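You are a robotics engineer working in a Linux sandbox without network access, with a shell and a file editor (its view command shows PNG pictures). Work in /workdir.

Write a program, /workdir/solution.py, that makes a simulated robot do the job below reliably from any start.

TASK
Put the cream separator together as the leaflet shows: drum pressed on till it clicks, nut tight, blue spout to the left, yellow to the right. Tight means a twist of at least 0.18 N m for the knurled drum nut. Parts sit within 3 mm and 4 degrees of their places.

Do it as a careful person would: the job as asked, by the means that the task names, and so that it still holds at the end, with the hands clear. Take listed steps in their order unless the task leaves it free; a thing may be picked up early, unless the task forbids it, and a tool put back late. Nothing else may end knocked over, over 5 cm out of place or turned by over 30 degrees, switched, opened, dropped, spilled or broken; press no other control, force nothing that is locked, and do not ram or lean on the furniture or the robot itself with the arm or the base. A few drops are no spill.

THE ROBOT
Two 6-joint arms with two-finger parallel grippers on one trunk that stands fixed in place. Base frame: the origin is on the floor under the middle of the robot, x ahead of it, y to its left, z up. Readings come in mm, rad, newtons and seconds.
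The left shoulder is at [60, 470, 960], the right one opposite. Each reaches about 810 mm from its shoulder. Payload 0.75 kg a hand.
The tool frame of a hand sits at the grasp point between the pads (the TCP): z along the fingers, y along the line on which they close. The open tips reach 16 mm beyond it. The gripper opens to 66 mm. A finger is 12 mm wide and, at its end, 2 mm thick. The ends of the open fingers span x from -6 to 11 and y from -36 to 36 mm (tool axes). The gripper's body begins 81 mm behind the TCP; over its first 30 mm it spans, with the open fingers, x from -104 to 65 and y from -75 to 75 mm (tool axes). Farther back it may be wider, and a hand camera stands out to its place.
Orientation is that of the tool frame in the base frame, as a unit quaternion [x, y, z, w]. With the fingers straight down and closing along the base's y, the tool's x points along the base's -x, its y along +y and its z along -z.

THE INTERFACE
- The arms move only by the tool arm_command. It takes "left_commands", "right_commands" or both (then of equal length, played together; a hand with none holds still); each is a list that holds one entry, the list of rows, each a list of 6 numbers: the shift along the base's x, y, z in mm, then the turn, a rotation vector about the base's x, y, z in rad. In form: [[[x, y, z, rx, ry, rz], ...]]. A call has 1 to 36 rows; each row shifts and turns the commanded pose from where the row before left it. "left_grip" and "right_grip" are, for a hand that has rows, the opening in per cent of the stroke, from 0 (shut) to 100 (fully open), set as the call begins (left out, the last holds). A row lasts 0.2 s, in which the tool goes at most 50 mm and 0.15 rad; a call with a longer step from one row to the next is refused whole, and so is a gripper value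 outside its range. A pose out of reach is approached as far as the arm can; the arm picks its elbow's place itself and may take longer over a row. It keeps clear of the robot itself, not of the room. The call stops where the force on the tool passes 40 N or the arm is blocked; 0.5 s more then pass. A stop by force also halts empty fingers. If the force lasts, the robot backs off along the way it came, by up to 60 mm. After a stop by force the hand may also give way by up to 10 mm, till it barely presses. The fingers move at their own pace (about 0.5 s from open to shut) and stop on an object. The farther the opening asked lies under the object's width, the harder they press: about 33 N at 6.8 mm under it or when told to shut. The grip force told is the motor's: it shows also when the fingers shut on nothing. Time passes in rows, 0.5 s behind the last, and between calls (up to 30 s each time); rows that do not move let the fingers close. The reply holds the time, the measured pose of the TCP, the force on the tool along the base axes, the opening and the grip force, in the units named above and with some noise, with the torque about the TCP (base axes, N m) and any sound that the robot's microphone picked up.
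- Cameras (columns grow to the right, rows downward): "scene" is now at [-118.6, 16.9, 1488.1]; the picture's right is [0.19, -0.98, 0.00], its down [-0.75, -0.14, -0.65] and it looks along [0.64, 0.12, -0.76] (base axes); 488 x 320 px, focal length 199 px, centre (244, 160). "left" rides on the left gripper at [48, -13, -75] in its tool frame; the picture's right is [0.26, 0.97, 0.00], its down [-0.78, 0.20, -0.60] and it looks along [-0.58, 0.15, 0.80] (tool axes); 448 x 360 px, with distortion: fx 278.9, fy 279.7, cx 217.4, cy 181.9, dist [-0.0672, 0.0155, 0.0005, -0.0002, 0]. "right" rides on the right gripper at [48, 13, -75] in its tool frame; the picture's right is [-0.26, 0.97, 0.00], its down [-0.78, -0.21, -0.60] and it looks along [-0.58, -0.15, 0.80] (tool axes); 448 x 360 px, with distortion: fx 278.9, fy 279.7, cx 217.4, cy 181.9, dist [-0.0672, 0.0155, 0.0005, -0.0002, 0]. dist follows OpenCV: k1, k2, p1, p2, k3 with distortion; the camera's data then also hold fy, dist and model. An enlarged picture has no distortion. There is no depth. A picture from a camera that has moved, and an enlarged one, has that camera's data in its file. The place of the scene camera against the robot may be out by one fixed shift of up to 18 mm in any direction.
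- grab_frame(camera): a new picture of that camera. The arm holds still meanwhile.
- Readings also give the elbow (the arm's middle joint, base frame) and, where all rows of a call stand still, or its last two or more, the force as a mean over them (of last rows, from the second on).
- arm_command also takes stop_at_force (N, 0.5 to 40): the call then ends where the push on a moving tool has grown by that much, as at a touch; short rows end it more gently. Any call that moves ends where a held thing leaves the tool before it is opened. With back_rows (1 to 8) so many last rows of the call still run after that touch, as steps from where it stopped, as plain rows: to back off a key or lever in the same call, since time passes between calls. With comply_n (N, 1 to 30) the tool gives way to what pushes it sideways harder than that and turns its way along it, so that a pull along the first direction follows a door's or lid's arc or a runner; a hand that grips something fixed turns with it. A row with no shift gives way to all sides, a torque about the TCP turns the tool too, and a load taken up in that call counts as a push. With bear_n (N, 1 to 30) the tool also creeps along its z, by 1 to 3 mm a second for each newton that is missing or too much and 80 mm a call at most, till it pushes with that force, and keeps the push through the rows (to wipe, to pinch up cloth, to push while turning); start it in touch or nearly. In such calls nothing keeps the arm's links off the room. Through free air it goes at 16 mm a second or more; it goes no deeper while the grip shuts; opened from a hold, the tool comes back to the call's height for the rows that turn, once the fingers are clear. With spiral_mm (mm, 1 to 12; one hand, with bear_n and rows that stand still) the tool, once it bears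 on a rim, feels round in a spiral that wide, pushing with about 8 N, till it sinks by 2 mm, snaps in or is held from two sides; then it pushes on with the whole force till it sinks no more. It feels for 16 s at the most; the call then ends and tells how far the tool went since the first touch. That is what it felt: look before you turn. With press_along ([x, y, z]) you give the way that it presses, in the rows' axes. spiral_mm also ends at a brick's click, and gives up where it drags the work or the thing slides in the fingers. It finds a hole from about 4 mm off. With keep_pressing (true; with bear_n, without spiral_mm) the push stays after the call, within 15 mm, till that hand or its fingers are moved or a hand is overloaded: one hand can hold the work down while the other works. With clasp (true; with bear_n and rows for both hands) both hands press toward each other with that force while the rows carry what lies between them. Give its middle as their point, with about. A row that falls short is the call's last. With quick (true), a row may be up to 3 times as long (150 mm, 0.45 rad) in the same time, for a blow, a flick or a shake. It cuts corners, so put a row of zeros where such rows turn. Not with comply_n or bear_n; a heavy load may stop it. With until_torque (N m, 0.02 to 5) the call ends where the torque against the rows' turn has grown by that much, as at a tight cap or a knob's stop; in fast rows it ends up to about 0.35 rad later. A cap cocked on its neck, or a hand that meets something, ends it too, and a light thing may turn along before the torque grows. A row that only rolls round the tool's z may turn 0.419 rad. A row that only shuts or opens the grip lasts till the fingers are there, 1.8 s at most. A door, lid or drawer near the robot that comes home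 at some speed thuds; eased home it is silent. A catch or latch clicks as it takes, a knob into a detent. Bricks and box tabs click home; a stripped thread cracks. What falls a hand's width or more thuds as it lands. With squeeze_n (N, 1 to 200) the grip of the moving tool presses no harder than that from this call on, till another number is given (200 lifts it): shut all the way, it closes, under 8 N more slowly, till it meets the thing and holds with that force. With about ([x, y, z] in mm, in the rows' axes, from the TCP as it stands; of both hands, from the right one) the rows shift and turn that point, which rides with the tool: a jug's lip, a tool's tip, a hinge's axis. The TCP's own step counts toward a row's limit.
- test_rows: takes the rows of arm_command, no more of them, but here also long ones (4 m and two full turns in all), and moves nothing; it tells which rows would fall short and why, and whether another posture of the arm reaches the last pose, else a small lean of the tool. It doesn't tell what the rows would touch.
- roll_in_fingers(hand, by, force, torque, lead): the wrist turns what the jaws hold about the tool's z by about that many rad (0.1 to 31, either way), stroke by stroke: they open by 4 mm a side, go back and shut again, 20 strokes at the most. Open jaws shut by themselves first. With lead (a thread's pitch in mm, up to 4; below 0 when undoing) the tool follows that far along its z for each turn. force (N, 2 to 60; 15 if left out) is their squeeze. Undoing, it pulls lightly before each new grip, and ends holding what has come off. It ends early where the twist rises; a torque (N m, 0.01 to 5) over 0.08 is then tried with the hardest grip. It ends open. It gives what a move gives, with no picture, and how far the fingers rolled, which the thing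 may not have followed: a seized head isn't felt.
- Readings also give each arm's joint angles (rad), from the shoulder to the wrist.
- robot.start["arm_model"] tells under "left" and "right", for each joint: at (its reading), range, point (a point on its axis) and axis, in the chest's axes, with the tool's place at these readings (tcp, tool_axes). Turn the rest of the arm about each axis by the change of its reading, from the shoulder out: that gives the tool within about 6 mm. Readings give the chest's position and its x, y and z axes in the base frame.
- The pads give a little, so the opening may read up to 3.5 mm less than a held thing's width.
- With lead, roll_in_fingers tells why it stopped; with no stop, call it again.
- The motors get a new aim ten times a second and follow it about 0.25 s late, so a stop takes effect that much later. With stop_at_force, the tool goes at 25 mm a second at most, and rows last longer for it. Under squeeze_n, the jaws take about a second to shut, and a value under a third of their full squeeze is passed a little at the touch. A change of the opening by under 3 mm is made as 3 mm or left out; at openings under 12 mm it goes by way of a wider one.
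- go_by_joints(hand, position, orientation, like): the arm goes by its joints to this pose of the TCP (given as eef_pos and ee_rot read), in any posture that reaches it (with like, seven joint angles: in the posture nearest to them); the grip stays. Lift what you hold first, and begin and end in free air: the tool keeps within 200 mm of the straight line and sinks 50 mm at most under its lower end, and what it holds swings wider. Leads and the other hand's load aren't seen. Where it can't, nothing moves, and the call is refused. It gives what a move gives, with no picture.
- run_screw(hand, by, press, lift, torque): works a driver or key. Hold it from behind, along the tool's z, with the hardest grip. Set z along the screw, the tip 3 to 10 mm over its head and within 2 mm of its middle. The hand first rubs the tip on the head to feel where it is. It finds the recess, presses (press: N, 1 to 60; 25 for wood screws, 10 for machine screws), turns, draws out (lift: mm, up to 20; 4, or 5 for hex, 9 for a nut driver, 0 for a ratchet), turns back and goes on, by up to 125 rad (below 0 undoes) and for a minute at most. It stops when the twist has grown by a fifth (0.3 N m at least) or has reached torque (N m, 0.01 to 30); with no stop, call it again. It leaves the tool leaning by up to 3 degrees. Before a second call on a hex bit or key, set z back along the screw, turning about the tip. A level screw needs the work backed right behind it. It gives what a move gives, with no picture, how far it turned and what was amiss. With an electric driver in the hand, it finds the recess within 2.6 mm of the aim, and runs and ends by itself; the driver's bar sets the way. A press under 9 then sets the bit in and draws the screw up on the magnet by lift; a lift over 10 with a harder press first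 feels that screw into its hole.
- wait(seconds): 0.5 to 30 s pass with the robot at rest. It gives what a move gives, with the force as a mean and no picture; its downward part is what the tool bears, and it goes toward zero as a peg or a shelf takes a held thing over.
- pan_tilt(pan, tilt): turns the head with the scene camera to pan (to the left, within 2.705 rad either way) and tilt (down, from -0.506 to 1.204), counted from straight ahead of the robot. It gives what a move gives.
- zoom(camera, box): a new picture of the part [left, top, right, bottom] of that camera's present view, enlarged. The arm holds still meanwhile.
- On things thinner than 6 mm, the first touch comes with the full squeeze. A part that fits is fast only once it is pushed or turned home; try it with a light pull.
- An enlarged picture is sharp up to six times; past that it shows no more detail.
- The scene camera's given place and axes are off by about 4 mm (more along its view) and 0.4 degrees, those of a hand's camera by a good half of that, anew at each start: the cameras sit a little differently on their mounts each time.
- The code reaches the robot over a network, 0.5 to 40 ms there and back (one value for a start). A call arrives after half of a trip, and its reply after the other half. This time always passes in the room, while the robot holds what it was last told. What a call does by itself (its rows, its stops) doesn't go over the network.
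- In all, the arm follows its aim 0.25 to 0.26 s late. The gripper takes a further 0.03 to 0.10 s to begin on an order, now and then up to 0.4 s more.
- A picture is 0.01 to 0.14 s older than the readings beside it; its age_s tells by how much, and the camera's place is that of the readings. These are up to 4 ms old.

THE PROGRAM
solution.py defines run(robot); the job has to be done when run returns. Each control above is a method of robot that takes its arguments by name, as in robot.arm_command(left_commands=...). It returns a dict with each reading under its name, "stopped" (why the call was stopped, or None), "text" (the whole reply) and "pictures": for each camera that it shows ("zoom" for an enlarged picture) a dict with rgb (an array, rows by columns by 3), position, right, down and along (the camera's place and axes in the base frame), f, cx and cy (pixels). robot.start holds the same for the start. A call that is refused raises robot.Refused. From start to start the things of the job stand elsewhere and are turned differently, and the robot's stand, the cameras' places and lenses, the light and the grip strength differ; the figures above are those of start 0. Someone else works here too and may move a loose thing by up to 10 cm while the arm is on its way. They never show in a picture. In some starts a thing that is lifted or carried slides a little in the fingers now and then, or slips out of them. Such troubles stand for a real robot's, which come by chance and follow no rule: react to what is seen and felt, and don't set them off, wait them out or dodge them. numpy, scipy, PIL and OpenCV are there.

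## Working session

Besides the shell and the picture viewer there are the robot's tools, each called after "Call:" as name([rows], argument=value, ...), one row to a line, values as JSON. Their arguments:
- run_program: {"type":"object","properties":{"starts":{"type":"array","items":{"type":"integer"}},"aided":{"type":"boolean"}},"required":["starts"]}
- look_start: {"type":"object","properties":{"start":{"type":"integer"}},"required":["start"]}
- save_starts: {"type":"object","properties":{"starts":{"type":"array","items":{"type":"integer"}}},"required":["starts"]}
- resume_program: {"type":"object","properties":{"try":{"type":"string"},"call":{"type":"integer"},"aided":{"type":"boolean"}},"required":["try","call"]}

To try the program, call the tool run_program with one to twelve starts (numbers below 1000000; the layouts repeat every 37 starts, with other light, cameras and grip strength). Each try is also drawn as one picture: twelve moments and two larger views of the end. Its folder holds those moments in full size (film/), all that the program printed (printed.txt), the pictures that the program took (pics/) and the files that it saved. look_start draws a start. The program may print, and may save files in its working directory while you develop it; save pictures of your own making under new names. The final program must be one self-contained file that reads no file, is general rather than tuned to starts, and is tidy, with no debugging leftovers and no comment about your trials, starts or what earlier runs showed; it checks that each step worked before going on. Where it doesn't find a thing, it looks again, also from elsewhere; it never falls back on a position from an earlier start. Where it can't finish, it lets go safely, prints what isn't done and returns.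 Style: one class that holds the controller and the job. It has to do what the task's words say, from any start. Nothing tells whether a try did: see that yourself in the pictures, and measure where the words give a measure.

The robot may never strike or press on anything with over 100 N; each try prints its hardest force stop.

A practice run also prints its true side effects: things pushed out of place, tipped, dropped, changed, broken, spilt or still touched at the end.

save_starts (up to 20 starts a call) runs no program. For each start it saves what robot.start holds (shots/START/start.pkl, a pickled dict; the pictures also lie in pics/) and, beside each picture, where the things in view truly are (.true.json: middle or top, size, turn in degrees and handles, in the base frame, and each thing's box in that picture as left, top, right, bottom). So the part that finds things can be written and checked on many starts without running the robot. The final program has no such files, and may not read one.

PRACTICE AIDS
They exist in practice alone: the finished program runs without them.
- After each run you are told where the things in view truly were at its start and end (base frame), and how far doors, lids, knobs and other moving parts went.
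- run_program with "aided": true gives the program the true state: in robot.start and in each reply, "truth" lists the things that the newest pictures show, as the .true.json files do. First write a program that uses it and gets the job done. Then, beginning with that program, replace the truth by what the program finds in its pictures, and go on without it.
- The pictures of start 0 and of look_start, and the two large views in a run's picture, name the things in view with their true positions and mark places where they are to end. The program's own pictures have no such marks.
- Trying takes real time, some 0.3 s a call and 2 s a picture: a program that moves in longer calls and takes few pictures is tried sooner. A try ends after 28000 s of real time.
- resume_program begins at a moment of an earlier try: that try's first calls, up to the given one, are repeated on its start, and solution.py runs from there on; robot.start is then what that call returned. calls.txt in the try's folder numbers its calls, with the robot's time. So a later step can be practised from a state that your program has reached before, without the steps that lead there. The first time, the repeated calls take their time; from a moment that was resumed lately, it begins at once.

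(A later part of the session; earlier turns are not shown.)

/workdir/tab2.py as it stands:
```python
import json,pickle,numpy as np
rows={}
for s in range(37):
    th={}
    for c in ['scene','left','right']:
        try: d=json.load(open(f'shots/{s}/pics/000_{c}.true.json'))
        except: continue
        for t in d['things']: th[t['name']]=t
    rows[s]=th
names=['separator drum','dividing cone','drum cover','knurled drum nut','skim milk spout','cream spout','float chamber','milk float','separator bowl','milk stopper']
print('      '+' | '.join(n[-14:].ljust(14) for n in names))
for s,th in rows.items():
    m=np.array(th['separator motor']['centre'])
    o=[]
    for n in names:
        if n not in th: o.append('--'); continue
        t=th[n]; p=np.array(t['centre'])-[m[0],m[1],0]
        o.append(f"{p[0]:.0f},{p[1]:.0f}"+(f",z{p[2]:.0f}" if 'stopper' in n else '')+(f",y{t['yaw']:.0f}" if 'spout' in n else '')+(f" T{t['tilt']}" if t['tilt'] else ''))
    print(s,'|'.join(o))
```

Call:
run_program(starts=[0], aided=true)

```text
start 0: the program ran to its end; ended at 3 s after 8 calls; force stops 0; side effects: none; picture: runs/004_start0/film.png
truly, at the start (base frame, mm): dividing cone middle [400.0, -12.0, 775.0], turned -90.0 degrees; drum cover middle [411.0, -130.0, 780.0], turned 51.0 degrees; skim milk spout middle [605.0, -215.0, 774.0], turned 0.0 degrees; cream spout middle [401.0, -286.0, 774.0], turned 107.0 degrees; float chamber middle [420.0, 197.0, 779.0], turned -90.0 degrees; milk float middle [408.0, 403.0, 769.0], turned 18.0 degrees; separator bowl middle [580.0, 323.0, 800.0], turned -90.0 degrees; milk stopper middle [695.0, 107.0, 802.0], turned -122.0 degrees; separator drum middle [400.0, 75.0, 792.0], turned -90.0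 degrees; knurled drum nut middle [490.0, -100.0, 764.0], turned -90.0 degrees; separator motor middle [565.0, 25.0, 820.0], turned -90.0 degrees; dairy board middle [515.0, 25.0, 764.0], turned -90.0 degrees
truly, at the end (base frame, mm): dividing cone middle [400.0, -12.0, 775.0], turned -90.0 degrees; drum cover middle [411.0, -130.0, 780.0], turned 51.0 degrees; skim milk spout middle [605.0, -215.0, 774.0], turned 0.0 degrees; cream spout middle [401.0, -286.0, 774.0], turned 107.0 degrees; float chamber middle [420.0, 197.0, 779.0], turned -90.0 degrees; milk float middle [408.0, 403.0, 769.0], turned 18.0 degrees; separator bowl middle [580.0, 323.0, 800.0], turned -90.0 degrees; milk stopper middle [695.0, 107.0, 802.0], turned -122.0 degrees; separator drum middle [400.0, 75.0, 792.0], turned -90.0 degrees; knurled drum nut middle [490.0, -100.0, 764.0], turned -90.0 degrees
_grasp_force': 0.0, 'left_joint angles': [-0.152, -0.539, 0.0, 1.887, -0.002, 1.808, -0.155], 'left_elbow': [-42.0, 454.1, 1248.0], 'right_eef_pos': [275.5, -395.0, 1063.7], 'right_ee_rot': [-0.003, 1.0, 0.0, -0.006], 'right_contact_force': [2.7, 2.0, 1.3], 'right_moment': [0.0, -0.07, -0.09], 'right_gripper_width': 66.1, 'right_grasp_force': 0.0, 'right_joint angles': [0.332, -0.424, 0.0, 1.976, 0.003, 1.602, 0.326], 'right_elbow': [-4.9, -492.9, 1257.9], "left joints allow a turn about the tool's z of": [2.793, -3.142], "right joints allow a turn about the tool's z of": [2.618, -3.316], 'chest position': [0.1, 0.1, 960.0], 'chest axes': [[1.0, 0.0, 0.0], [0.0, 1.0, 0.0], [0.0, 0.0, 1.0]], 'head pan, tilt': [0.188, 0.864], 'truth': [{'name': 'dividing cone', 'centre': [400.0, -12.0, 775.0], 'size': [52.0, 52.0, 34.0], 'yaw': -90.0, 'tilt': 0, 'foot_top_z': [758.0, 792.0]}, {'name': 'drum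 cover', 'centre': [411.0, -130.0, 780.0], 'size': [58.0, 58.0, 44.0], 'yaw': 51.0, 'tilt': 0, 'foot_top_z': [758.0, 802.0]}, {'name': 'skim milk spout', 'centre': [605.0, -215.0, 774.0], 'size': [120.0, 201.0, 32.0], 'yaw': 0.0, 'tilt': 0, 'foot_top_z': [758.0, 790.0]}, {'name': 'cream spout', 'centre': [401.0, -286.0, 774.0], 'size': [120.0, 186.0, 32.0], 'yaw': 107.0, 'tilt': 0, 'foot_top_z': [758.0, 790.0]}, {'name': 'float chamber', 'centre': [420.0, 197.0, 779.0], 'size': [120.0, 120.0, 42.0], 'yaw': -90.0, 'tilt': 0, 'foot_top_z': [758.0, 800.0]}, {'name': 'milk float', 'centre': [408.0, 403.0, 769.0], 'size': [43.0, 43.0, 23.0], 'yaw': 18.0, 'tilt': 0, 'foot_top_z': [758.0, 781.0]}, {'name': 'separator bowl', 'centre': [580.0, 323.0, 800.0], 'size': [184.0, 184.0, 84.0], 'yaw': -90.0, 'tilt': 0, 'foot_top_z': [758.0, 842.0]}, {'name': 'milk stopper', 'centre': [695.0, 107.0, 802.0], 'size': [44.0, 20.0, 104.0], 'yaw': -122.0, 'tilt': 0, 'foot_top_z': [750.0, 854.0]}, {'name': 'separator drum', 'centre': [400.0, 75.0, 792.0], 'size': [58.0, 58.0, 69.0], 'yaw': -90.0, 'tilt': 0, 'foot_top_z': [758.0, 827.0]}, {'name': 'knurled drum nut', 'centre': [490.0, -100.0, 764.0], 'size': [29.0, 29.0, 12.0], 'yaw': -90.0, 'tilt': 0, 'foot_top_z': [758.0, 770.0]}], 'pictures': []}
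4.27 times; it has an f, cx and cy of its own
{'position': array([-118.6,   16.9, 1488.1]), 'right': array([ 0.188 , -0.9822,  0.    ]), 'down': array([-0.7469, -0.1429, -0.6494]), 'along': array([ 0.6378,  0.1221, -0.7605]), 'f': 849.8, 'cx': -154.9, 'cy': 426.7, 'age_s': 0.04, 'rgb': (320, 488, 3)}
```

```bash
cd /workdir; ls -R runs/004_start0; cat runs/004_start0/calls.txt; head -c 1500 runs/004_start0/printed.txt
```

```text
runs/004_start0:
calls.txt
film
film.png
pics
printed.txt
solution.py

runs/004_start0/film:
00_0s.png
01_0s.png
02_0s.png
03_3s.png
04_3s.png
05_3s.png
06_3s.png
07_3s.png
08_3s.png
09_3s.png
10_3s.png
11_3s.png

runs/004_start0/pics:
000_left.json
000_left.png
000_right.json
000_right.png
000_scene.json
000_scene.png
002_scene.json
002_scene.png
003_zoom.json
003_zoom.png
004_zoom.json
004_zoom.png
005_zoom.json
005_zoom.png
006_zoom.json
006_zoom.png
007_zoom.json
007_zoom.png
008_zoom.json
008_zoom.png
1 2.6 s arm_command
2 2.6 s grab_frame
3 2.7 s zoom
4 2.7 s zoom
5 2.7 s zoom
6 2.7 s zoom
7 2.7 s zoom
8 2.8 s zoom
t: 2.6
left_eef_pos: [244.7, 498.7, 1114.6]
left_ee_rot: [0.001, 1.0, -0.001, -0.006]
left_contact_force: [2.8, -0.2, 3.2]
left_moment: [0.02, -0.05, 0.06]
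left_gripper_width: 66.1
left_grasp_force: 0.0
left_joint angles: [-0.152, -0.539, 0.0, 1.887, -0.002, 1.808, -0.155]
left_elbow: [-42.0, 454.1, 1248.0]
right_eef_pos: [275.5, -395.0, 1063.7]
right_ee_rot: [-0.003, 1.0, 0.0, -0.006]
right_contact_force: [2.7, 2.0, 1.3]
right_moment: [0.0, -0.07, -0.09]
right_gripper_width: 66.1
right_grasp_force: 0.0
right_joint angles: [0.332, -0.424, 0.0, 1.976, 0.003, 1.602, 0.326]
right_elbow: [-4.9, -492.9, 1257.9]
left joints allow a turn about the tool's z of: [2.793, -3.142]
right joints allow a turn about the tool's z of: [2.618, -3.316]
chest position: [0.1, 0.1, 960.0]
chest axes: [[1.0, 0.0, 0.0], [0.0, 1.0, 0.0], [0.0, 0.0, 1.0]]
head pan, tilt: [0.188, 0.864]
{'stopped': None, 't': 2.6, 'left_eef_pos': [244.7, 498.7, 1114.6], 'left_ee_rot': [0.001, 1.0, -0.001, -0.006], 'left_contact_force': [2.8, -0.2, 3.2], 'left_moment': [0.02, -0.05, 0.06], 'left_gripper_width': 66.1, 'left_grasp_force': 0.0, 'left_joint angles': [-0.152, -0.539, 0.0, 1.887, -0.002, 1.808, -0.155], 'left_elbow': [-42.0, 454.1, 1248.0], 'right_eef_pos': [275.5, -395.0, 1063.7], 'right_ee_rot': [-0.003, 1.0, 0.0, -0.006], 'right_contact_force': [2.7, 2.0, 1.3], 'right_moment': [0.0, -0.07, -0.09], 'right_gripper_width': 66.1, 'right_grasp_force': 0.0, 'right_joint angles': [0.332, -0.424, 0.0, 1.976, 0.003,
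```

View /workdir/runs/004_start0/film.png

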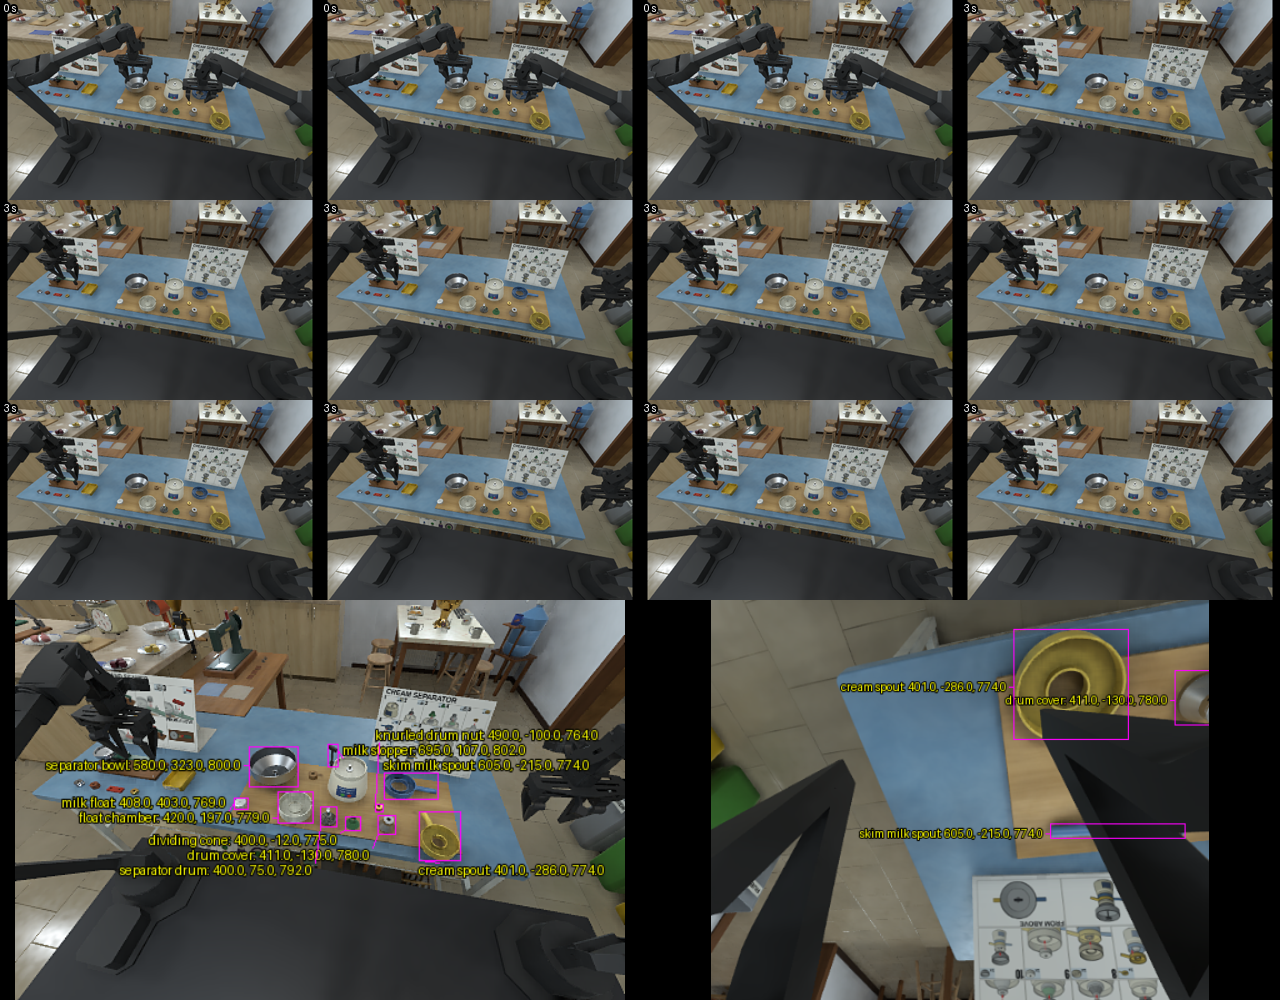

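```bash
cd /workdir; cat > mont.py <<'E'
import sys
from PIL import Image, ImageDraw
# usage: mont.py out cols scale files...
out=sys.argv[1]; cols=int(sys.argv[2]); sc=float(sys.argv[3]); fs=sys.argv[4:]
ims=[Image.open(f).convert('RGB') for f in fs]
ims=[im.resize((int(im.width*sc),int(im.height*sc)),Image.LANCZOS) for im in ims]
w=max(i.width for i in ims); h=max(i.height for i in ims)
rows=(len(ims)+cols-1)//cols
M=Image.new('RGB',(w*cols,h*rows))
d=ImageDraw.Draw(M)
for k,im in enumerate(ims):
    M.paste(im,((k%cols)*w,(k//cols)*h)); d.text(((k%cols)*w+2,(k//cols)*h+2),'/'.join(fs[k].split('/')[-1:]),fill=(255,255,0))
M.save(out)
E
mkdir -p v; P=runs/004_start0/pics; python3 mont.py v/a.png 1 2.4 $P/003_zoom.png;  python3 mont.py v/b.png 2 1.6 $P/006_zoom.png $P/007_zoom.png
```

```text
(no output)
```

View /workdir/v/a.png

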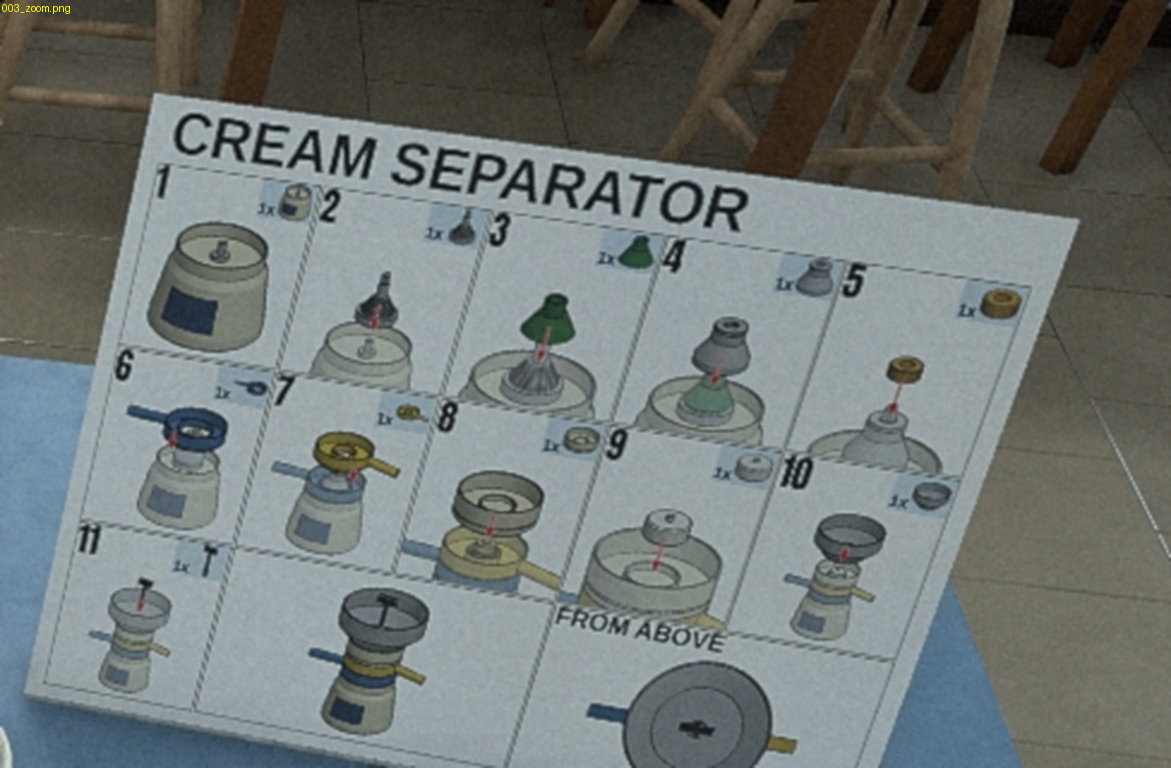

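View /workdir/v/b.png

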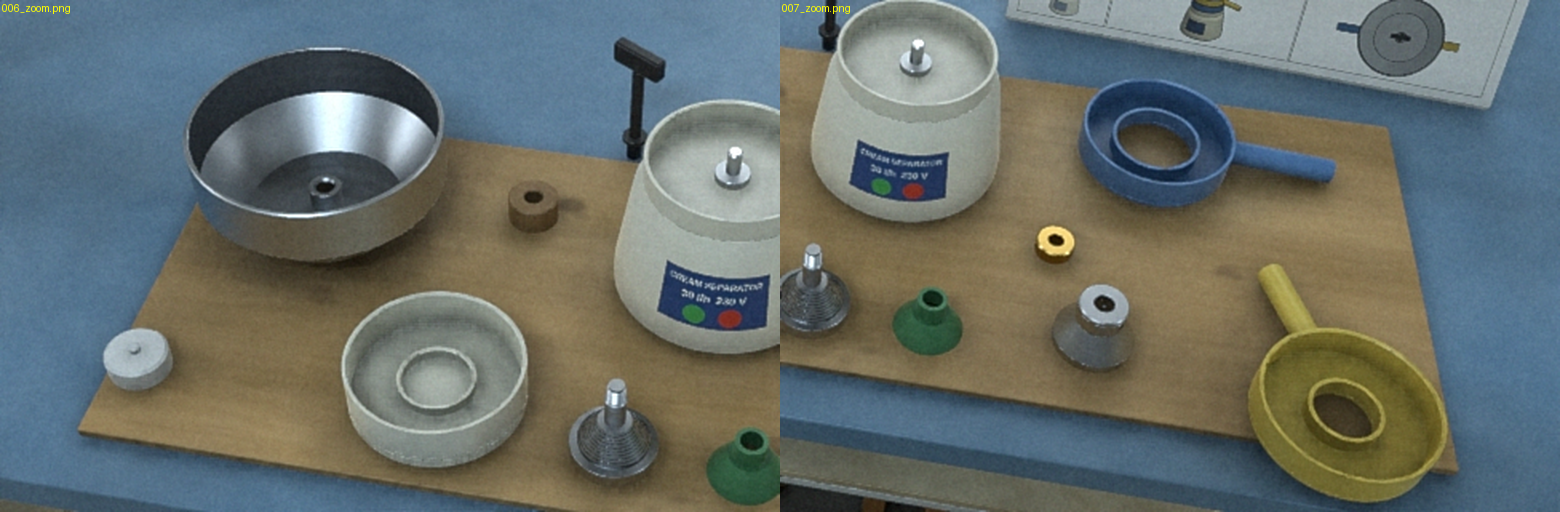

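```bash
cd /workdir
python3 - <<'E'
import pickle,numpy as np
from PIL import Image
ims=[]
for s in range(2,37,3):
    d=pickle.load(open(f'/workdir/shots/{s}/start.pkl','rb'))
    p=d['pictures']
    ims.append(Image.fromarray(p['scene']['rgb']).crop((60,40,460,260)))
    print(s,p['scene']['position'],p['scene']['f'],p['scene']['rgb'].shape,p['left']['f'],p['left']['cx'],p['left']['cy'],p['left']['dist'][:2],d['head pan, tilt'],d['left_eef_pos'],d['right_eef_pos'])
M=Image.new('RGB',(400*4,220*3))
for k,im in enumerate(ims): M.paste(im,((k%4)*400,(k//4)*220))
M.save('/workdir/v/a.png')
E
cat > solution.py <<'E'
import numpy as np, os, time, sys
from scipy.spatial.transform import Rotation as Rot
def run(robot):
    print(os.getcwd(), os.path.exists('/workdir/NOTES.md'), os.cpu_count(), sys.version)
    t=time.process_time(); a=np.random.rand(600,600); [a@a for _ in range(20)]; print('cpu',time.process_time()-t)
    def show(tag,r):
        print(tag, r['t'], r['right_eef_pos'], np.round(np.degrees((Rot.from_quat(r['right_ee_rot'])*Rot.from_quat([0,1,0,0]).inv()).as_rotvec()),2), r['right_contact_force'], r['right_moment'], r['right_joint angles'], r['stopped'])
    def go(rows,tag='',**k):
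        t=time.time(); r=robot.arm_command(right_commands=[rows],**k); show(tag+' %.2f'%(time.time()-t),r); return r
    show('start',robot.start)
    go([[0,0,0,0,0,0]],'zero')
    go([[20,0,-5,0,-0.06,0]]*10,'fwd')
    go([[0,0,0,0,0,0]],'zero')
    go([[0,0,0,0,0,0]]*5,'zero')
    for d in ([1,0,0],[0,1,0],[0,0,1]):
        for sg in (1,-1):
            for i in range(5): go([[sg*d[0]*2,sg*d[1]*2,sg*d[2]*2,0,0,0]],str(sg*np.array(d)*2))
    for sg in (1,-1):
        for i in range(5): go([[0,0,0,sg*0.01,0,0]],'rx%d'%sg)
    r=robot.wait(seconds=3); show('wait',r)
    print(r['text'])
E
```

```text
2 [-1.1520e+02  1.0000e-01  1.4907e+03] 203.5 (320, 488, 3) 278.9 217.4 181.9 [-0.0672  0.0155] [0.002, 0.836] [264.1, 118.6, 1086.1] [273.6, -91.2, 1078.3]
5 [-122.6  -14.7 1482.8] 194.8 (320, 488, 3) 278.9 217.4 181.9 [-0.0672  0.0155] [-0.173, 0.925] [347.3, 63.9, 1009.5] [343.9, -237.4, 1083.7]
8 [-134.1  -13.5 1471. ] 207.9 (320, 488, 3) 278.9 217.4 181.9 [-0.0672  0.0155] [-0.183, 1.073] [320.3, 150.5, 1011.3] [268.1, -108.0, 1061.0]
11 [-119.4    2.6 1485.2] 249.5 (320, 488, 3) 278.9 217.4 181.9 [-0.0672  0.0155] [0.03, 0.899] [366.4, 201.6, 1011.4] [326.4, -134.3, 1047.7]
14 [-111.2  -11.7 1498.2] 225.3 (320, 488, 3) 278.9 217.4 181.9 [-0.0672  0.0155] [-0.122, 0.756] [309.6, 171.4, 1072.1] [326.1, -133.8, 1011.0]
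17 [-114.2   12.2 1493.4] 216.6 (320, 488, 3) 278.9 217.4 181.9 [-0.0672  0.0155] [0.129, 0.808] [417.0, 347.2, 1052.6] [350.4, -29.6, 1009.0]
20 [-110.8  -21.7 1501.7] 220.4 (320, 488, 3) 278.9 217.4 181.9 [-0.0672  0.0155] [-0.222, 0.721] [373.7, 187.1, 1011.6] [335.7, -108.4, 1045.8]
23 [-126.9   -9.6 1477.2] 196.0 (320, 488, 3) 278.9 217.4 181.9 [-0.0672  0.0155] [-0.12, 0.993] [374.2, 185.1, 1011.2] [335.2, -108.8, 1010.9]
26 [-1.2580e+02 -6.0000e-01  1.4778e+03] 208.3 (320, 488, 3) 278.9 217.4 181.9 [-0.0672  0.0155] [-0.009, 0.984] [324.4, 140.2, 1047.8] [278.6, -76.6, 1074.4]
29 [-111.8   -6.3 1496.4] 223.5 (320, 488, 3) 278.9 217.4 181.9 [-0.0672  0.0155] [-0.066, 0.777] [331.3, 125.4, 1011.1] [314.2, -163.0, 1106.6]
32 [-123.1  -13.2 1482. ] 188.1 (320, 488, 3) 278.9 217.4 181.9 [-0.0672  0.0155] [-0.155, 0.935] [305.8, 178.3, 1074.2] [329.0, -127.2, 1011.0]
35 [-126.2   -5.9 1477.5] 245.0 (320, 488, 3) 278.9 217.4 181.9 [-0.0672  0.0155] [-0.073, 0.988] [325.1, 139.8, 1011.4] [261.6, -122.9, 1095.7]
```

Call:
run_program(starts=[0])

```text
start 0: the program ran to its end; ended at 38 s after 45 calls; force stops 0; side effects: none; picture: runs/005_start0/film.png
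truly, at the start (base frame, mm): dividing cone middle [400.0, -12.0, 775.0], turned -90.0 degrees; drum cover middle [411.0, -130.0, 780.0], turned 51.0 degrees; skim milk spout middle [605.0, -215.0, 774.0], turned 0.0 degrees; cream spout middle [401.0, -286.0, 774.0], turned 107.0 degrees; float chamber middle [420.0, 197.0, 779.0], turned -90.0 degrees; milk float middle [408.0, 403.0, 769.0], turned 18.0 degrees; separator bowl middle [580.0, 323.0, 800.0], turned -90.0 degrees; milk stopper middle [695.0, 107.0, 802.0], turned -122.0 degrees; separator drum middle [400.0, 75.0, 792.0], turned -90.0 degrees; knurled drum nut middle [490.0, -100.0, 764.0], turned -90.0 degrees; separator motor middle [565.0, 25.0, 820.0], turned -90.0 degrees; dairy board middle [515.0, 25.0, 764.0], turned -90.0 degrees
truly, at the end (base frame, mm): dividing cone middle [400.0, -12.0, 775.0], turned -90.0 degrees; drum cover middle [411.0, -130.0, 780.0], turned 51.0 degrees; skim milk spout middle [605.0, -215.0, 774.0], turned 0.0 degrees; cream spout middle [401.0, -286.0, 774.0], turned 107.0 degrees; float chamber middle [420.0, 197.0, 779.0], turned -90.0 degrees; milk float middle [408.0, 403.0, 769.0], turned 18.0 degrees; separator bowl middle [580.0, 323.0, 800.0], turned -90.0 degrees; milk stopper middle [695.0, 107.0, 802.0], turned -122.0 degrees; separator drum middle [400.0, 75.0, 792.0], turned -90.0 degrees; knurled drum nut middle [490.0, -100.0, 764.0], turned -90.0 degrees; separator motor middle [565.0, 25.0, 820.0], turned -90.0 degrees; dairy board middle [515.0, 25.0, 764.0], turned -90.0 degrees; cream separator leaflet middle [839.0, -266.0, 883.0], turned -96.0 degrees
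0, 1.23, -0.497, 1.136, 1.016] None
rx1 0.45 27.9 [470.0, -95.4, 998.1] [ -1.05 -32.77   0.81] [5.1, 6.3, 1.7] [-0.06, 0.12, 0.0] [0.897, 0.456, 0.0, 1.241, -0.499, 1.126, 1.026] None
rx1 0.58 28.6 [470.7, -95.4, 997.1] [ -0.35 -32.99   0.93] [5.3, 6.7, 0.8] [-0.1, -0.02, 0.01] [0.894, 0.45, 0.0, 1.255, -0.496, 1.105, 1.026] None
rx1 0.47 29.3 [470.3, -95.2, 996.9] [  0.   -32.74   0.58] [5.0, 6.3, -0.5] [-0.05, -0.04, 0.0] [0.89, 0.449, 0.0, 1.255, -0.485, 1.105, 1.026] None
rx1 0.45 30.0 [470.6, -94.9, 996.9] [  0.46 -32.77   0.46] [4.7, 6.5, 0.4] [-0.11, 0.01, 0.03] [0.89, 0.447, 0.0, 1.258, -0.483, 1.096, 1.03] None
rx1 0.45 30.7 [470.4, -94.7, 996.9] [  0.93 -32.88   0.23] [3.8, 6.5, 0.8] [-0.16, 0.01, 0.08] [0.89, 0.442, 0.0, 1.267, -0.483, 1.086, 1.037] None
rx-1 0.46 31.4 [469.5, -95.7, 996.4] [  0.7  -32.74   0.35] [2.5, 3.1, -0.7] [0.05, -0.12, -0.06] [0.888, 0.44, 0.0, 1.269, -0.482, 1.091, 1.035] None
rx-1 0.45 32.1 [469.9, -96.1, 996.8] [  0.58 -32.77   0.35] [1.9, 3.1, 0.1] [0.05, 0.02, 0.01] [0.888, 0.44, 0.0, 1.269, -0.485, 1.091, 1.035] None
rx-1 0.44 32.9 [468.8, -98.1, 996.8] [ -0.12 -32.52   0.23] [-1.4, -3.2, -2.0] [0.12, 0.02, -0.04] [0.888, 0.44, 0.0, 1.267, -0.487, 1.105, 1.033] None
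rx-1 0.56 33.6 [470.3, -99.3, 1000.1] [ -0.46 -32.88   0.12] [-3.5, -4.6, -1.7] [0.06, 0.0, 0.03] [0.89, 0.44, 0.0, 1.258, -0.494, 1.115, 1.033] None
rx-1 0.45 34.3 [470.8, -100.9, 1003.6] [ -1.16 -32.99   0.12] [-4.9, -5.1, -2.2] [0.08, -0.01, -0.07] [0.89, 0.44, 0.0, 1.248, -0.499, 1.131, 1.028] None
wait 37.8 [471.0, -100.4, 1004.1] [ -1.05 -33.1    0.23] [-3.7, -4.7, -1.2] [0.1, -0.02, -0.02] [0.89, 0.44, 0.0, 1.246, -0.499, 1.133, 1.026] None
t: 37.8
left_eef_pos: [294.4, 196.5, 1111.0]
left_ee_rot: [0.002, 1.0, 0.007, -0.007]
left_contact_force: [0.1, 0.1, -0.4]
left_mean force: [-0.12, 0.21, -0.21]
left_moment: [0.0, -0.02, 0.03]
left_gripper_width: 66.1
left_grasp_force: 0.0
left_joint angles: [0.86, 0.031, 0.0, 1.363, 0.002, 1.768, 0.857]
left_elbow: [104.9, 418.1, 1258.2]
right_eef_pos: [471.0, -100.4, 1004.1]
right_ee_rot: [-0.002, 0.959, -0.009, 0.285]
right_contact_force: [-3.7, -4.7, -1.2]
right_mean force: [-4.02, -5.27, -1.62]
right_moment: [0.1, -0.02, -0.02]
right_gripper_width: 66.1
right_grasp_force: 0.0
right_joint angles: [0.89, 0.44, 0.0, 1.246, -0.499, 1.133, 1.026]
right_elbow: [174.0, -329.0, 1206.0]
chest position: [0.1, 0.1, 960.0]
chest axes: [[1.0, 0.0, 0.0], [0.0, 1.0, 0.0], [0.0, 0.0, 1.0]]
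head pan, tilt: [0.188, 0.864]
```

View /workdir/v/a.png

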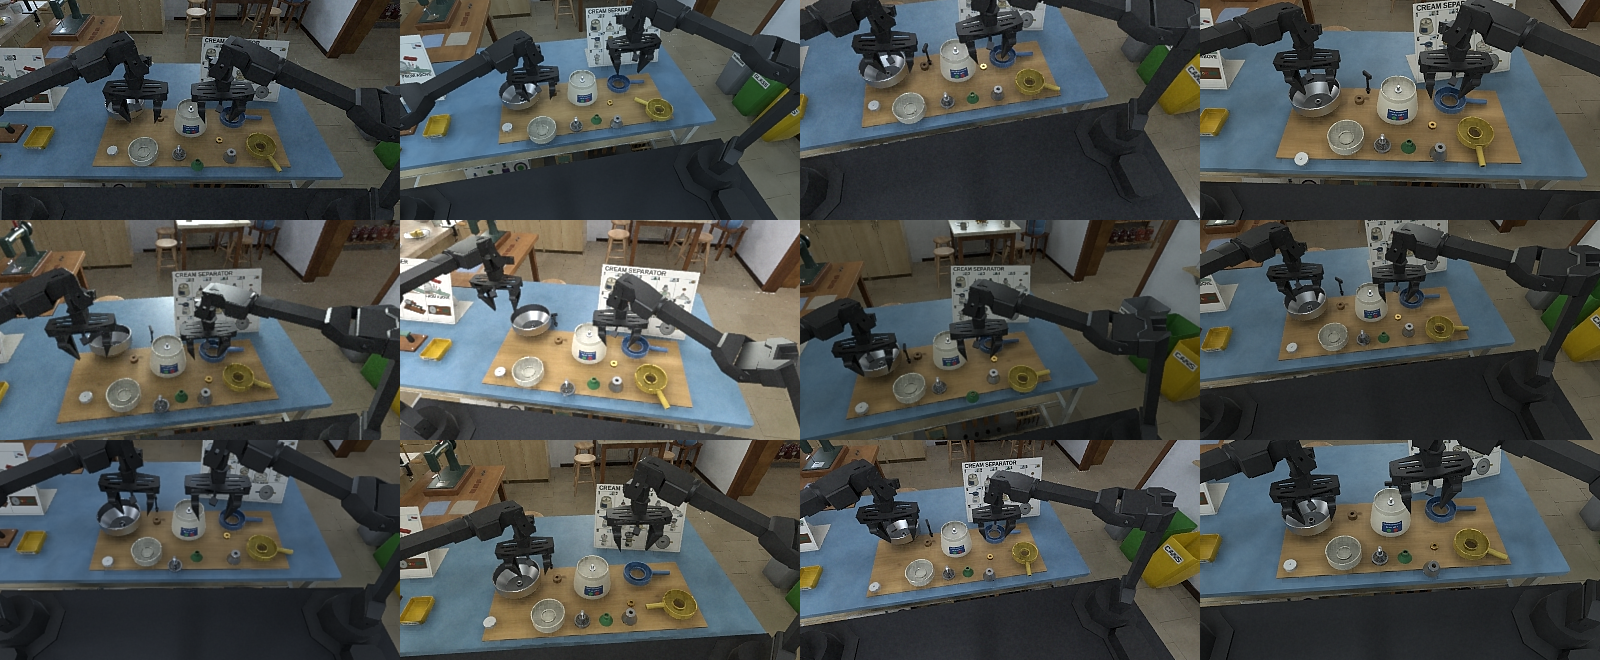

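```bash
cd /workdir; head -37 runs/005_start0/printed.txt | cut -c1-190
```

```text
/workdir/runs/005_start0 True 2 3.13.15 (main, Aug  5 2026, 12:25:43) [GCC 15.3.0]
cpu 0.17509147100000005
start 0.0 [271.6, -97.2, 1057.8] [-1.15  0.8   0.34] [0.1, -0.1, -0.2] [0.01, -0.03, 0.0] [1.054, 0.258, 0.0, 1.237, 0.003, 1.669, 1.047] None
zero 0.56 0.9 [271.6, -97.2, 1057.7] [-1.15  0.8   0.34] [1.3, 1.3, 1.0] [-0.06, 0.03, -0.02] [1.054, 0.258, 0.0, 1.237, 0.003, 1.669, 1.047] None
fwd 1.51 3.4 [469.2, -98.3, 1005.5] [ -1.05 -32.88   0.93] [-3.9, -5.1, -1.8] [-0.01, 0.09, 0.04] [0.894, 0.442, 0.0, 1.237, -0.494, 1.138, 1.012] None
zero 0.45 4.1 [469.7, -98.2, 1005.6] [ -0.93 -32.99   0.93] [-4.7, -4.2, -1.2] [-0.01, 0.09, 0.0] [0.894, 0.442, 0.0, 1.237, -0.496, 1.136, 1.012] None
zero 0.88 5.6 [470.1, -98.1, 1005.5] [ -0.93 -32.99   0.93] [-4.4, -4.9, 0.4] [-0.01, 0.04, 0.0] [0.892, 0.443, 0.0, 1.236, -0.496, 1.136, 1.012] None
[2 0 0] 0.71 6.5 [470.5, -97.7, 1005.3] [ -0.81 -32.99   1.05] [-3.0, -4.9, -0.4] [-0.07, 0.09, 0.0] [0.892, 0.443, 0.0, 1.236, -0.496, 1.134, 1.012] None
[2 0 0] 0.49 7.2 [471.8, -96.2, 1005.0] [ -0.93 -33.13   0.93] [-5.5, -4.7, -2.2] [0.03, 0.01, 0.04] [0.892, 0.45, 0.0, 1.227, -0.496, 1.136, 1.012] None
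[2 0 0] 0.49 7.9 [473.4, -96.4, 1004.6] [ -0.93 -33.13   0.7 ] [-5.3, -5.7, -1.8] [0.02, -0.01, -0.03] [0.89, 0.454, 0.0, 1.222, -0.496, 1.136, 1.012] None
[2 0 0] 0.47 8.6 [475.5, -98.6, 1004.3] [ -0.93 -33.1    0.58] [-5.1, -4.3, -1.1] [-0.01, 0.01, -0.08] [0.885, 0.456, 0.0, 1.222, -0.496, 1.134, 1.012] None
[2 0 0] 0.45 9.3 [476.6, -97.8, 1003.9] [ -0.93 -33.1    0.58] [-5.9, -5.3, -1.4] [-0.01, -0.03, -0.05] [0.883, 0.459, 0.0, 1.216, -0.494, 1.134, 1.009] None
[-2  0  0] 0.42 10.0 [476.7, -97.8, 1003.9] [ -0.93 -33.1    0.58] [-3.7, -3.1, -0.9] [0.0, 0.03, -0.07] [0.883, 0.459, 0.0, 1.215, -0.494, 1.134, 1.009] None
[-2  0  0] 0.41 10.7 [476.9, -97.7, 1004.0] [ -0.93 -33.24   0.58] [0.6, 2.2, 1.0] [-0.03, 0.02, 0.0] [0.883, 0.459, 0.0, 1.215, -0.494, 1.134, 1.009] None
[-2  0  0] 0.57 11.4 [476.6, -98.0, 1003.4] [ -0.93 -33.1    0.58] [3.6, 3.1, 1.6] [-0.01, 0.03, 0.03] [0.883, 0.459, 0.0, 1.218, -0.494, 1.134, 1.009] None
[-2  0  0] 0.44 12.2 [474.9, -98.6, 1000.2] [ -1.28 -32.88   0.58] [4.0, 3.7, 1.2] [0.0, 0.0, 0.02] [0.885, 0.459, 0.0, 1.227, -0.496, 1.133, 1.014] None
[-2  0  0] 0.46 12.9 [472.5, -98.3, 997.4] [ -1.51 -32.77   0.58] [4.5, 5.4, 0.4] [-0.07, 0.07, 0.0] [0.89, 0.459, 0.0, 1.236, -0.497, 1.133, 1.019] None
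[0 2 0] 0.46 13.6 [472.1, -98.3, 997.4] [ -1.63 -32.63   0.58] [1.3, 0.4, -0.1] [0.05, 0.02, 0.03] [0.89, 0.459, 0.0, 1.236, -0.499, 1.134, 1.019] None
[0 2 0] 0.45 14.3 [470.4, -97.3, 997.9] [ -1.63 -32.63   0.81] [-1.6, -3.6, -1.4] [0.02, -0.01, 0.09] [0.894, 0.459, 0.0, 1.234, -0.499, 1.138, 1.021] None
[0 2 0] 0.44 15.0 [470.7, -95.9, 1000.4] [ -1.39 -32.77   0.7 ] [-2.6, -5.2, -1.3] [0.0, 0.02, 0.07] [0.895, 0.459, 0.0, 1.227, -0.499, 1.141, 1.021] None
[0 2 0] 0.44 15.7 [471.4, -94.2, 1004.7] [ -1.05 -33.1    0.46] [-4.1, -4.9, -1.5] [0.05, -0.03, 0.05] [0.897, 0.459, 0.0, 1.211, -0.499, 1.148, 1.021] None
[0 2 0] 0.46 16.4 [470.9, -91.3, 1004.5] [ -1.16 -32.99   0.7 ] [-5.2, -7.0, -2.0] [0.02, 0.02, 0.07] [0.902, 0.468, 0.0, 1.201, -0.499, 1.154, 1.021] None
[ 0 -2  0] 0.58 17.2 [471.0, -91.0, 1004.6] [ -1.16 -33.13   0.47] [-0.3, -0.3, 0.3] [-0.01, 0.07, 0.04] [0.902, 0.468, 0.0, 1.201, -0.499, 1.152, 1.023] None
[ 0 -2  0] 0.45 17.9 [471.1, -90.4, 1003.5] [ -0.93 -33.13   0.58] [2.4, 3.3, 1.3] [-0.08, 0.08, 0.0] [0.902, 0.468, 0.0, 1.204, -0.499, 1.147, 1.023] None
[ 0 -2  0] 0.43 18.6 [470.7, -90.7, 1001.9] [ -1.05 -32.99   0.81] [3.1, 3.4, 1.2] [-0.02, 0.04, -0.02] [0.902, 0.468, 0.0, 1.21, -0.499, 1.143, 1.023] None
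[ 0 -2  0] 0.42 19.3 [470.0, -91.6, 999.0] [ -1.28 -32.77   0.81] [4.1, 6.0, 1.1] [-0.01, 0.05, -0.04] [0.902, 0.468, 0.0, 1.216, -0.499, 1.141, 1.023] None
[ 0 -2  0] 0.45 20.0 [468.9, -92.8, 996.3] [ -1.39 -32.63   1.16] [5.5, 6.7, -0.3] [-0.06, 0.08, 0.0] [0.901, 0.464, 0.0, 1.23, -0.499, 1.136, 1.023] None
[0 0 2] 0.43 20.7 [469.2, -94.3, 997.7] [ -1.39 -32.77   0.93] [3.3, 5.7, -0.7] [0.05, -0.03, 0.02] [0.899, 0.461, 0.0, 1.23, -0.499, 1.136, 1.023] None
[0 0 2] 0.43 21.4 [468.6, -95.5, 999.3] [ -1.51 -32.63   0.81] [3.2, 4.3, -0.2] [0.03, -0.05, -0.02] [0.899, 0.457, 0.0, 1.232, -0.499, 1.141, 1.023] None
[0 0 2] 0.43 22.1 [468.3, -96.4, 999.2] [ -1.86 -32.41   0.93] [0.1, 0.8, -3.0] [0.05, -0.08, 0.0] [0.899, 0.457, 0.0, 1.23, -0.497, 1.147, 1.019] None
[0 0 2] 0.58 22.9 [468.6, -97.3, 1000.0] [ -1.97 -32.3    0.93] [-0.6, -0.1, -2.6] [0.05, -0.07, 0.0] [0.897, 0.457, 0.0, 1.229, -0.496, 1.152, 1.014] None
[0 0 2] 0.43 23.6 [468.9, -97.2, 1002.3] [ -1.97 -32.3    0.93] [-0.4, 0.1, -3.7] [0.03, -0.05, -0.05] [0.897, 0.457, 0.0, 1.22, -0.494, 1.159, 1.009] None
[ 0  0 -2] 0.43 24.3 [469.4, -96.6, 1003.1] [ -1.74 -32.41   1.05] [2.7, 4.3, -0.9] [-0.08, 0.03, 0.01] [0.897, 0.457, 0.0, 1.22, -0.494, 1.155, 1.009] None
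[ 0  0 -2] 0.44 25.0 [469.7, -96.1, 1003.4] [ -1.63 -32.52   1.05] [2.3, 3.8, -1.2] [-0.07, 0.03, 0.01] [0.897, 0.456, 0.0, 1.22, -0.494, 1.154, 1.009] None
[ 0  0 -2] 0.47 25.7 [470.0, -95.2, 1002.6] [ -1.39 -32.77   1.16] [5.2, 6.1, 0.8] [-0.05, 0.08, 0.04] [0.897, 0.456, 0.0, 1.223, -0.494, 1.145, 1.011] None
[ 0  0 -2] 0.44 26.4 [470.0, -95.6, 1001.0] [ -1.28 -32.77   1.05] [5.1, 4.8, 1.3] [-0.07, 0.09, 0.03] [0.897, 0.456, 0.0, 1.229, -0.496, 1.14, 1.016] None
[ 0  0 -2] 0.47 27.1 [470.3, -95.2, 1000.9] [ -1.16 -32.88   1.05] [3.8, 5.4, 1.0] [-0.06, 0.13, 0.09] [0.897, 0.456, 0.0, 1.23, -0.497, 1.136, 1.016] None
```

```bash
cd /workdir
cat > lib0.py <<'E'
import numpy as np, pickle, time, cv2
from scipy.spatial.transform import Rotation as Rot
J=[0,1,3,4,5,6]
def T(p=(0,0,0),R=np.eye(3)):
    M=np.eye(4); M[:3,:3]=R; M[:3,3]=p; return M
def rv(v): return cv2.Rodrigues(np.asarray(v,float))[0]
def logR(R): return Rot.from_matrix(R).as_rotvec()
def toolR(az,tilt,roll=0.):
    z=np.array([np.sin(tilt)*np.cos(az),np.sin(tilt)*np.sin(az),-np.cos(tilt)]); y=np.array([-np.sin(az),np.cos(az),0])
    return np.c_[np.cross(y,z),y,z]@rv([0,0,roll])
class Kin:
    def __init__(s,m,chest):
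        s.at=np.array(m['at'])[J]; s.rng=np.array(m['range'])[J]; s.pt=np.array(m['point'])[J]+chest
        s.ax=np.array(m['axis'])[J]; s.ax/=np.linalg.norm(s.ax,axis=1)[:,None]
        s.M=T(np.array(m['tcp'])+chest,Rot.from_matrix(np.array(m['tool_axes']).T).as_matrix())
    def fk(s,q,jac=False):
        A=np.eye(4); ax=[];pt=[]
        for i in range(6):
            ax.append(A[:3,:3]@s.ax[i]); pt.append(A[:3,:3]@s.pt[i]+A[:3,3])
            R=rv(s.ax[i]*(q[i]-s.at[i])); A=A@T(s.pt[i]-R@s.pt[i],R)
        A=A@s.M
        if not jac: return A
        ax=np.array(ax);pt=np.array(pt)
        return A,np.r_[np.cross(ax,A[:3,3]-pt).T,ax.T],ax,pt
    def ik(s,P,q):
        q=np.array(q,float)
        for i in range(50):
            A,Jm,_,_=s.fk(q,True); e=np.r_[P[:3,3]-A[:3,3],logR(P[:3,:3]@A[:3,:3].T)]
            d=np.linalg.solve(Jm,e); m=np.abs(d).max(); q+=d*min(1,.3/max(m,1e-9))
            if m<1e-7: break
        return q
class Dev:
    def __init__(s,robot):
        s.r=robot; s.last=robot.start; s.log=[]; st=robot.start
        s.cmd={h:s.pose(h) for h in('left','right')}
        if 'arm_model' in st: s.kin={h:Kin(st['arm_model'][h],np.array(st['chest position'])) for h in s.cmd}
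        s.rec('start',{},st)
    def rec(s,name,kw,r):
        s.log.append(dict(name=name,kw=kw,r=r,cmd={h:c.copy() for h,c in s.cmd.items()},state={k:v for k,v in s.last.items() if k not in('pictures','text')}))
    def pose(s,h): return T(s.last[h+'_eef_pos'],Rot.from_quat(s.last[h+'_ee_rot']).as_matrix())
    def call(s,name,**kw):
        r=getattr(s.r,name)(**kw)
        if 'left_eef_pos' in r: s.last=r
        s.rec(name,kw,r); return r
    def rows(s,h,P,step=35,turn=.12,n=None):
        A=s.cmd[h]; d=P[:3,3]-A[:3,3]; w=logR(P[:3,:3]@A[:3,:3].T)
        n=n or max(1,int(np.ceil(max(np.linalg.norm(d)/step,np.linalg.norm(w)/turn))))
        return [list(np.r_[d,w]/n)]*n
    def go(s,h,P,step=35,hold=0,**kw):
        rows=s.rows(h,P,step)+[[0]*6]*hold; s.cmd[h]=P.copy()
        for i in range(0,len(rows),36):
            r=s.call('arm_command',**{h+'_commands':[rows[i:i+36]]},**kw)
            if r['stopped']: print('STOPPED',r['stopped'])
        return r
    def save(s): pickle.dump(s.log,open('log.pkl','wb'))
E
cat > solution.py <<'E'
import sys; sys.path.insert(0,'/workdir')
from lib0 import *
def run(robot):
    d=Dev(robot); rad=np.radians
    d.go('left',T([250,450,1100],toolR(0,0))); d.go('right',T([250,-450,1100],toolR(0,0)))
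    d.call('grab_frame',camera='scene')
    pic=d.log[-1]['r']['pictures']['scene']
    def px(P):
        v=np.array(P)-pic['position']; return np.array([v@pic['right'],v@pic['down']])/(v@pic['along'])*pic['f']+[pic['cx'],pic['cy']]
    for P in ([480,330,780],[480,30,800],[480,-260,780],[620,200,800]):
        u=px(P); d.call('zoom',camera='scene',box=[int(u[0]-40),int(u[1]-27),int(u[0]+41),int(u[1]+26)])
    # hand camera views
    for h,sg in(('right',-1),('left',1)):
        for (x,y,z,az,tl,ro) in [(330,200,1000,0,0,0),(350,150,950,30,0,0),(400,100,950,45,15,0),(420,120,930,45,35,0),(450,60,1000,45,25,0),(480,0,980,45,35,0),(480,0,980,20,35,0),(480,0,980,70,35,0),
                                 (450,250,950,30,0,60),(450,250,950,30,0,-60),(330,50,900,0,0,0),(330,50,900,60,0,0),(330,50,900,60,-20,0),(300,300,900,30,0,0),(550,250,950,60,10,0),(300,300,1100,30,-15,0),(330,200,1000,0,0,0)]:
            r=d.go(h,T([x,sg*y,z],toolR(-sg*rad(az),rad(tl),sg*rad(ro))),hold=1)
            d.call('grab_frame',camera=h)
        d.go(h,T([250,sg*450,1100],toolR(0,0)))
    d.save()
E
```

```text
(no output)
```

Call:
run_program(starts=[0], aided=true)

```text
start 0: the program ran to its end; ended at 80 s after 77 calls; force stops 0; side effects: none; picture: runs/006_start0/film.png
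truly, at the start (base frame, mm): dividing cone middle [400.0, -12.0, 775.0], turned -90.0 degrees; drum cover middle [411.0, -130.0, 780.0], turned 51.0 degrees; skim milk spout middle [605.0, -215.0, 774.0], turned 0.0 degrees; cream spout middle [401.0, -286.0, 774.0], turned 107.0 degrees; float chamber middle [420.0, 197.0, 779.0], turned -90.0 degrees; milk float middle [408.0, 403.0, 769.0], turned 18.0 degrees; separator bowl middle [580.0, 323.0, 800.0], turned -90.0 degrees; milk stopper middle [695.0, 107.0, 802.0], turned -122.0 degrees; separator drum middle [400.0, 75.0, 792.0], turned -90.0 degrees; knurled drum nut middle [490.0, -100.0, 764.0], turned -90.0 degrees; separator motor middle [565.0, 25.0, 820.0], turned -90.0 degrees; dairy board middle [515.0, 25.0, 764.0], turned -90.0 degrees
truly, at the end (base frame, mm): dividing cone middle [400.0, -12.0, 775.0], turned -90.0 degrees; drum cover middle [411.0, -130.0, 780.0], turned 51.0 degrees; skim milk spout middle [605.0, -215.0, 774.0], turned 0.0 degrees; cream spout middle [401.0, -286.0, 774.0], turned 107.0 degrees; float chamber middle [420.0, 197.0, 779.0], turned -90.0 degrees; milk float middle [408.0, 403.0, 769.0], turned 18.0 degrees; separator bowl middle [580.0, 323.0, 800.0], turned -90.0 degrees; milk stopper middle [695.0, 107.0, 802.0], turned -122.0 degrees; separator drum middle [400.0, 75.0, 792.0], turned -90.0 degrees; knurled drum nut middle [490.0, -100.0, 764.0], turned -90.0 degrees
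```

```bash
cd /workdir; R=$(ls -d runs/* | tail -1); cat $R/printed.txt; ls $R/pics/*right.png | wc -l; python3 mont.py v/a.png 4 0.85 $(ls $R/pics/*right.png | tail -n +2 | head -16)
```

```text
18
```

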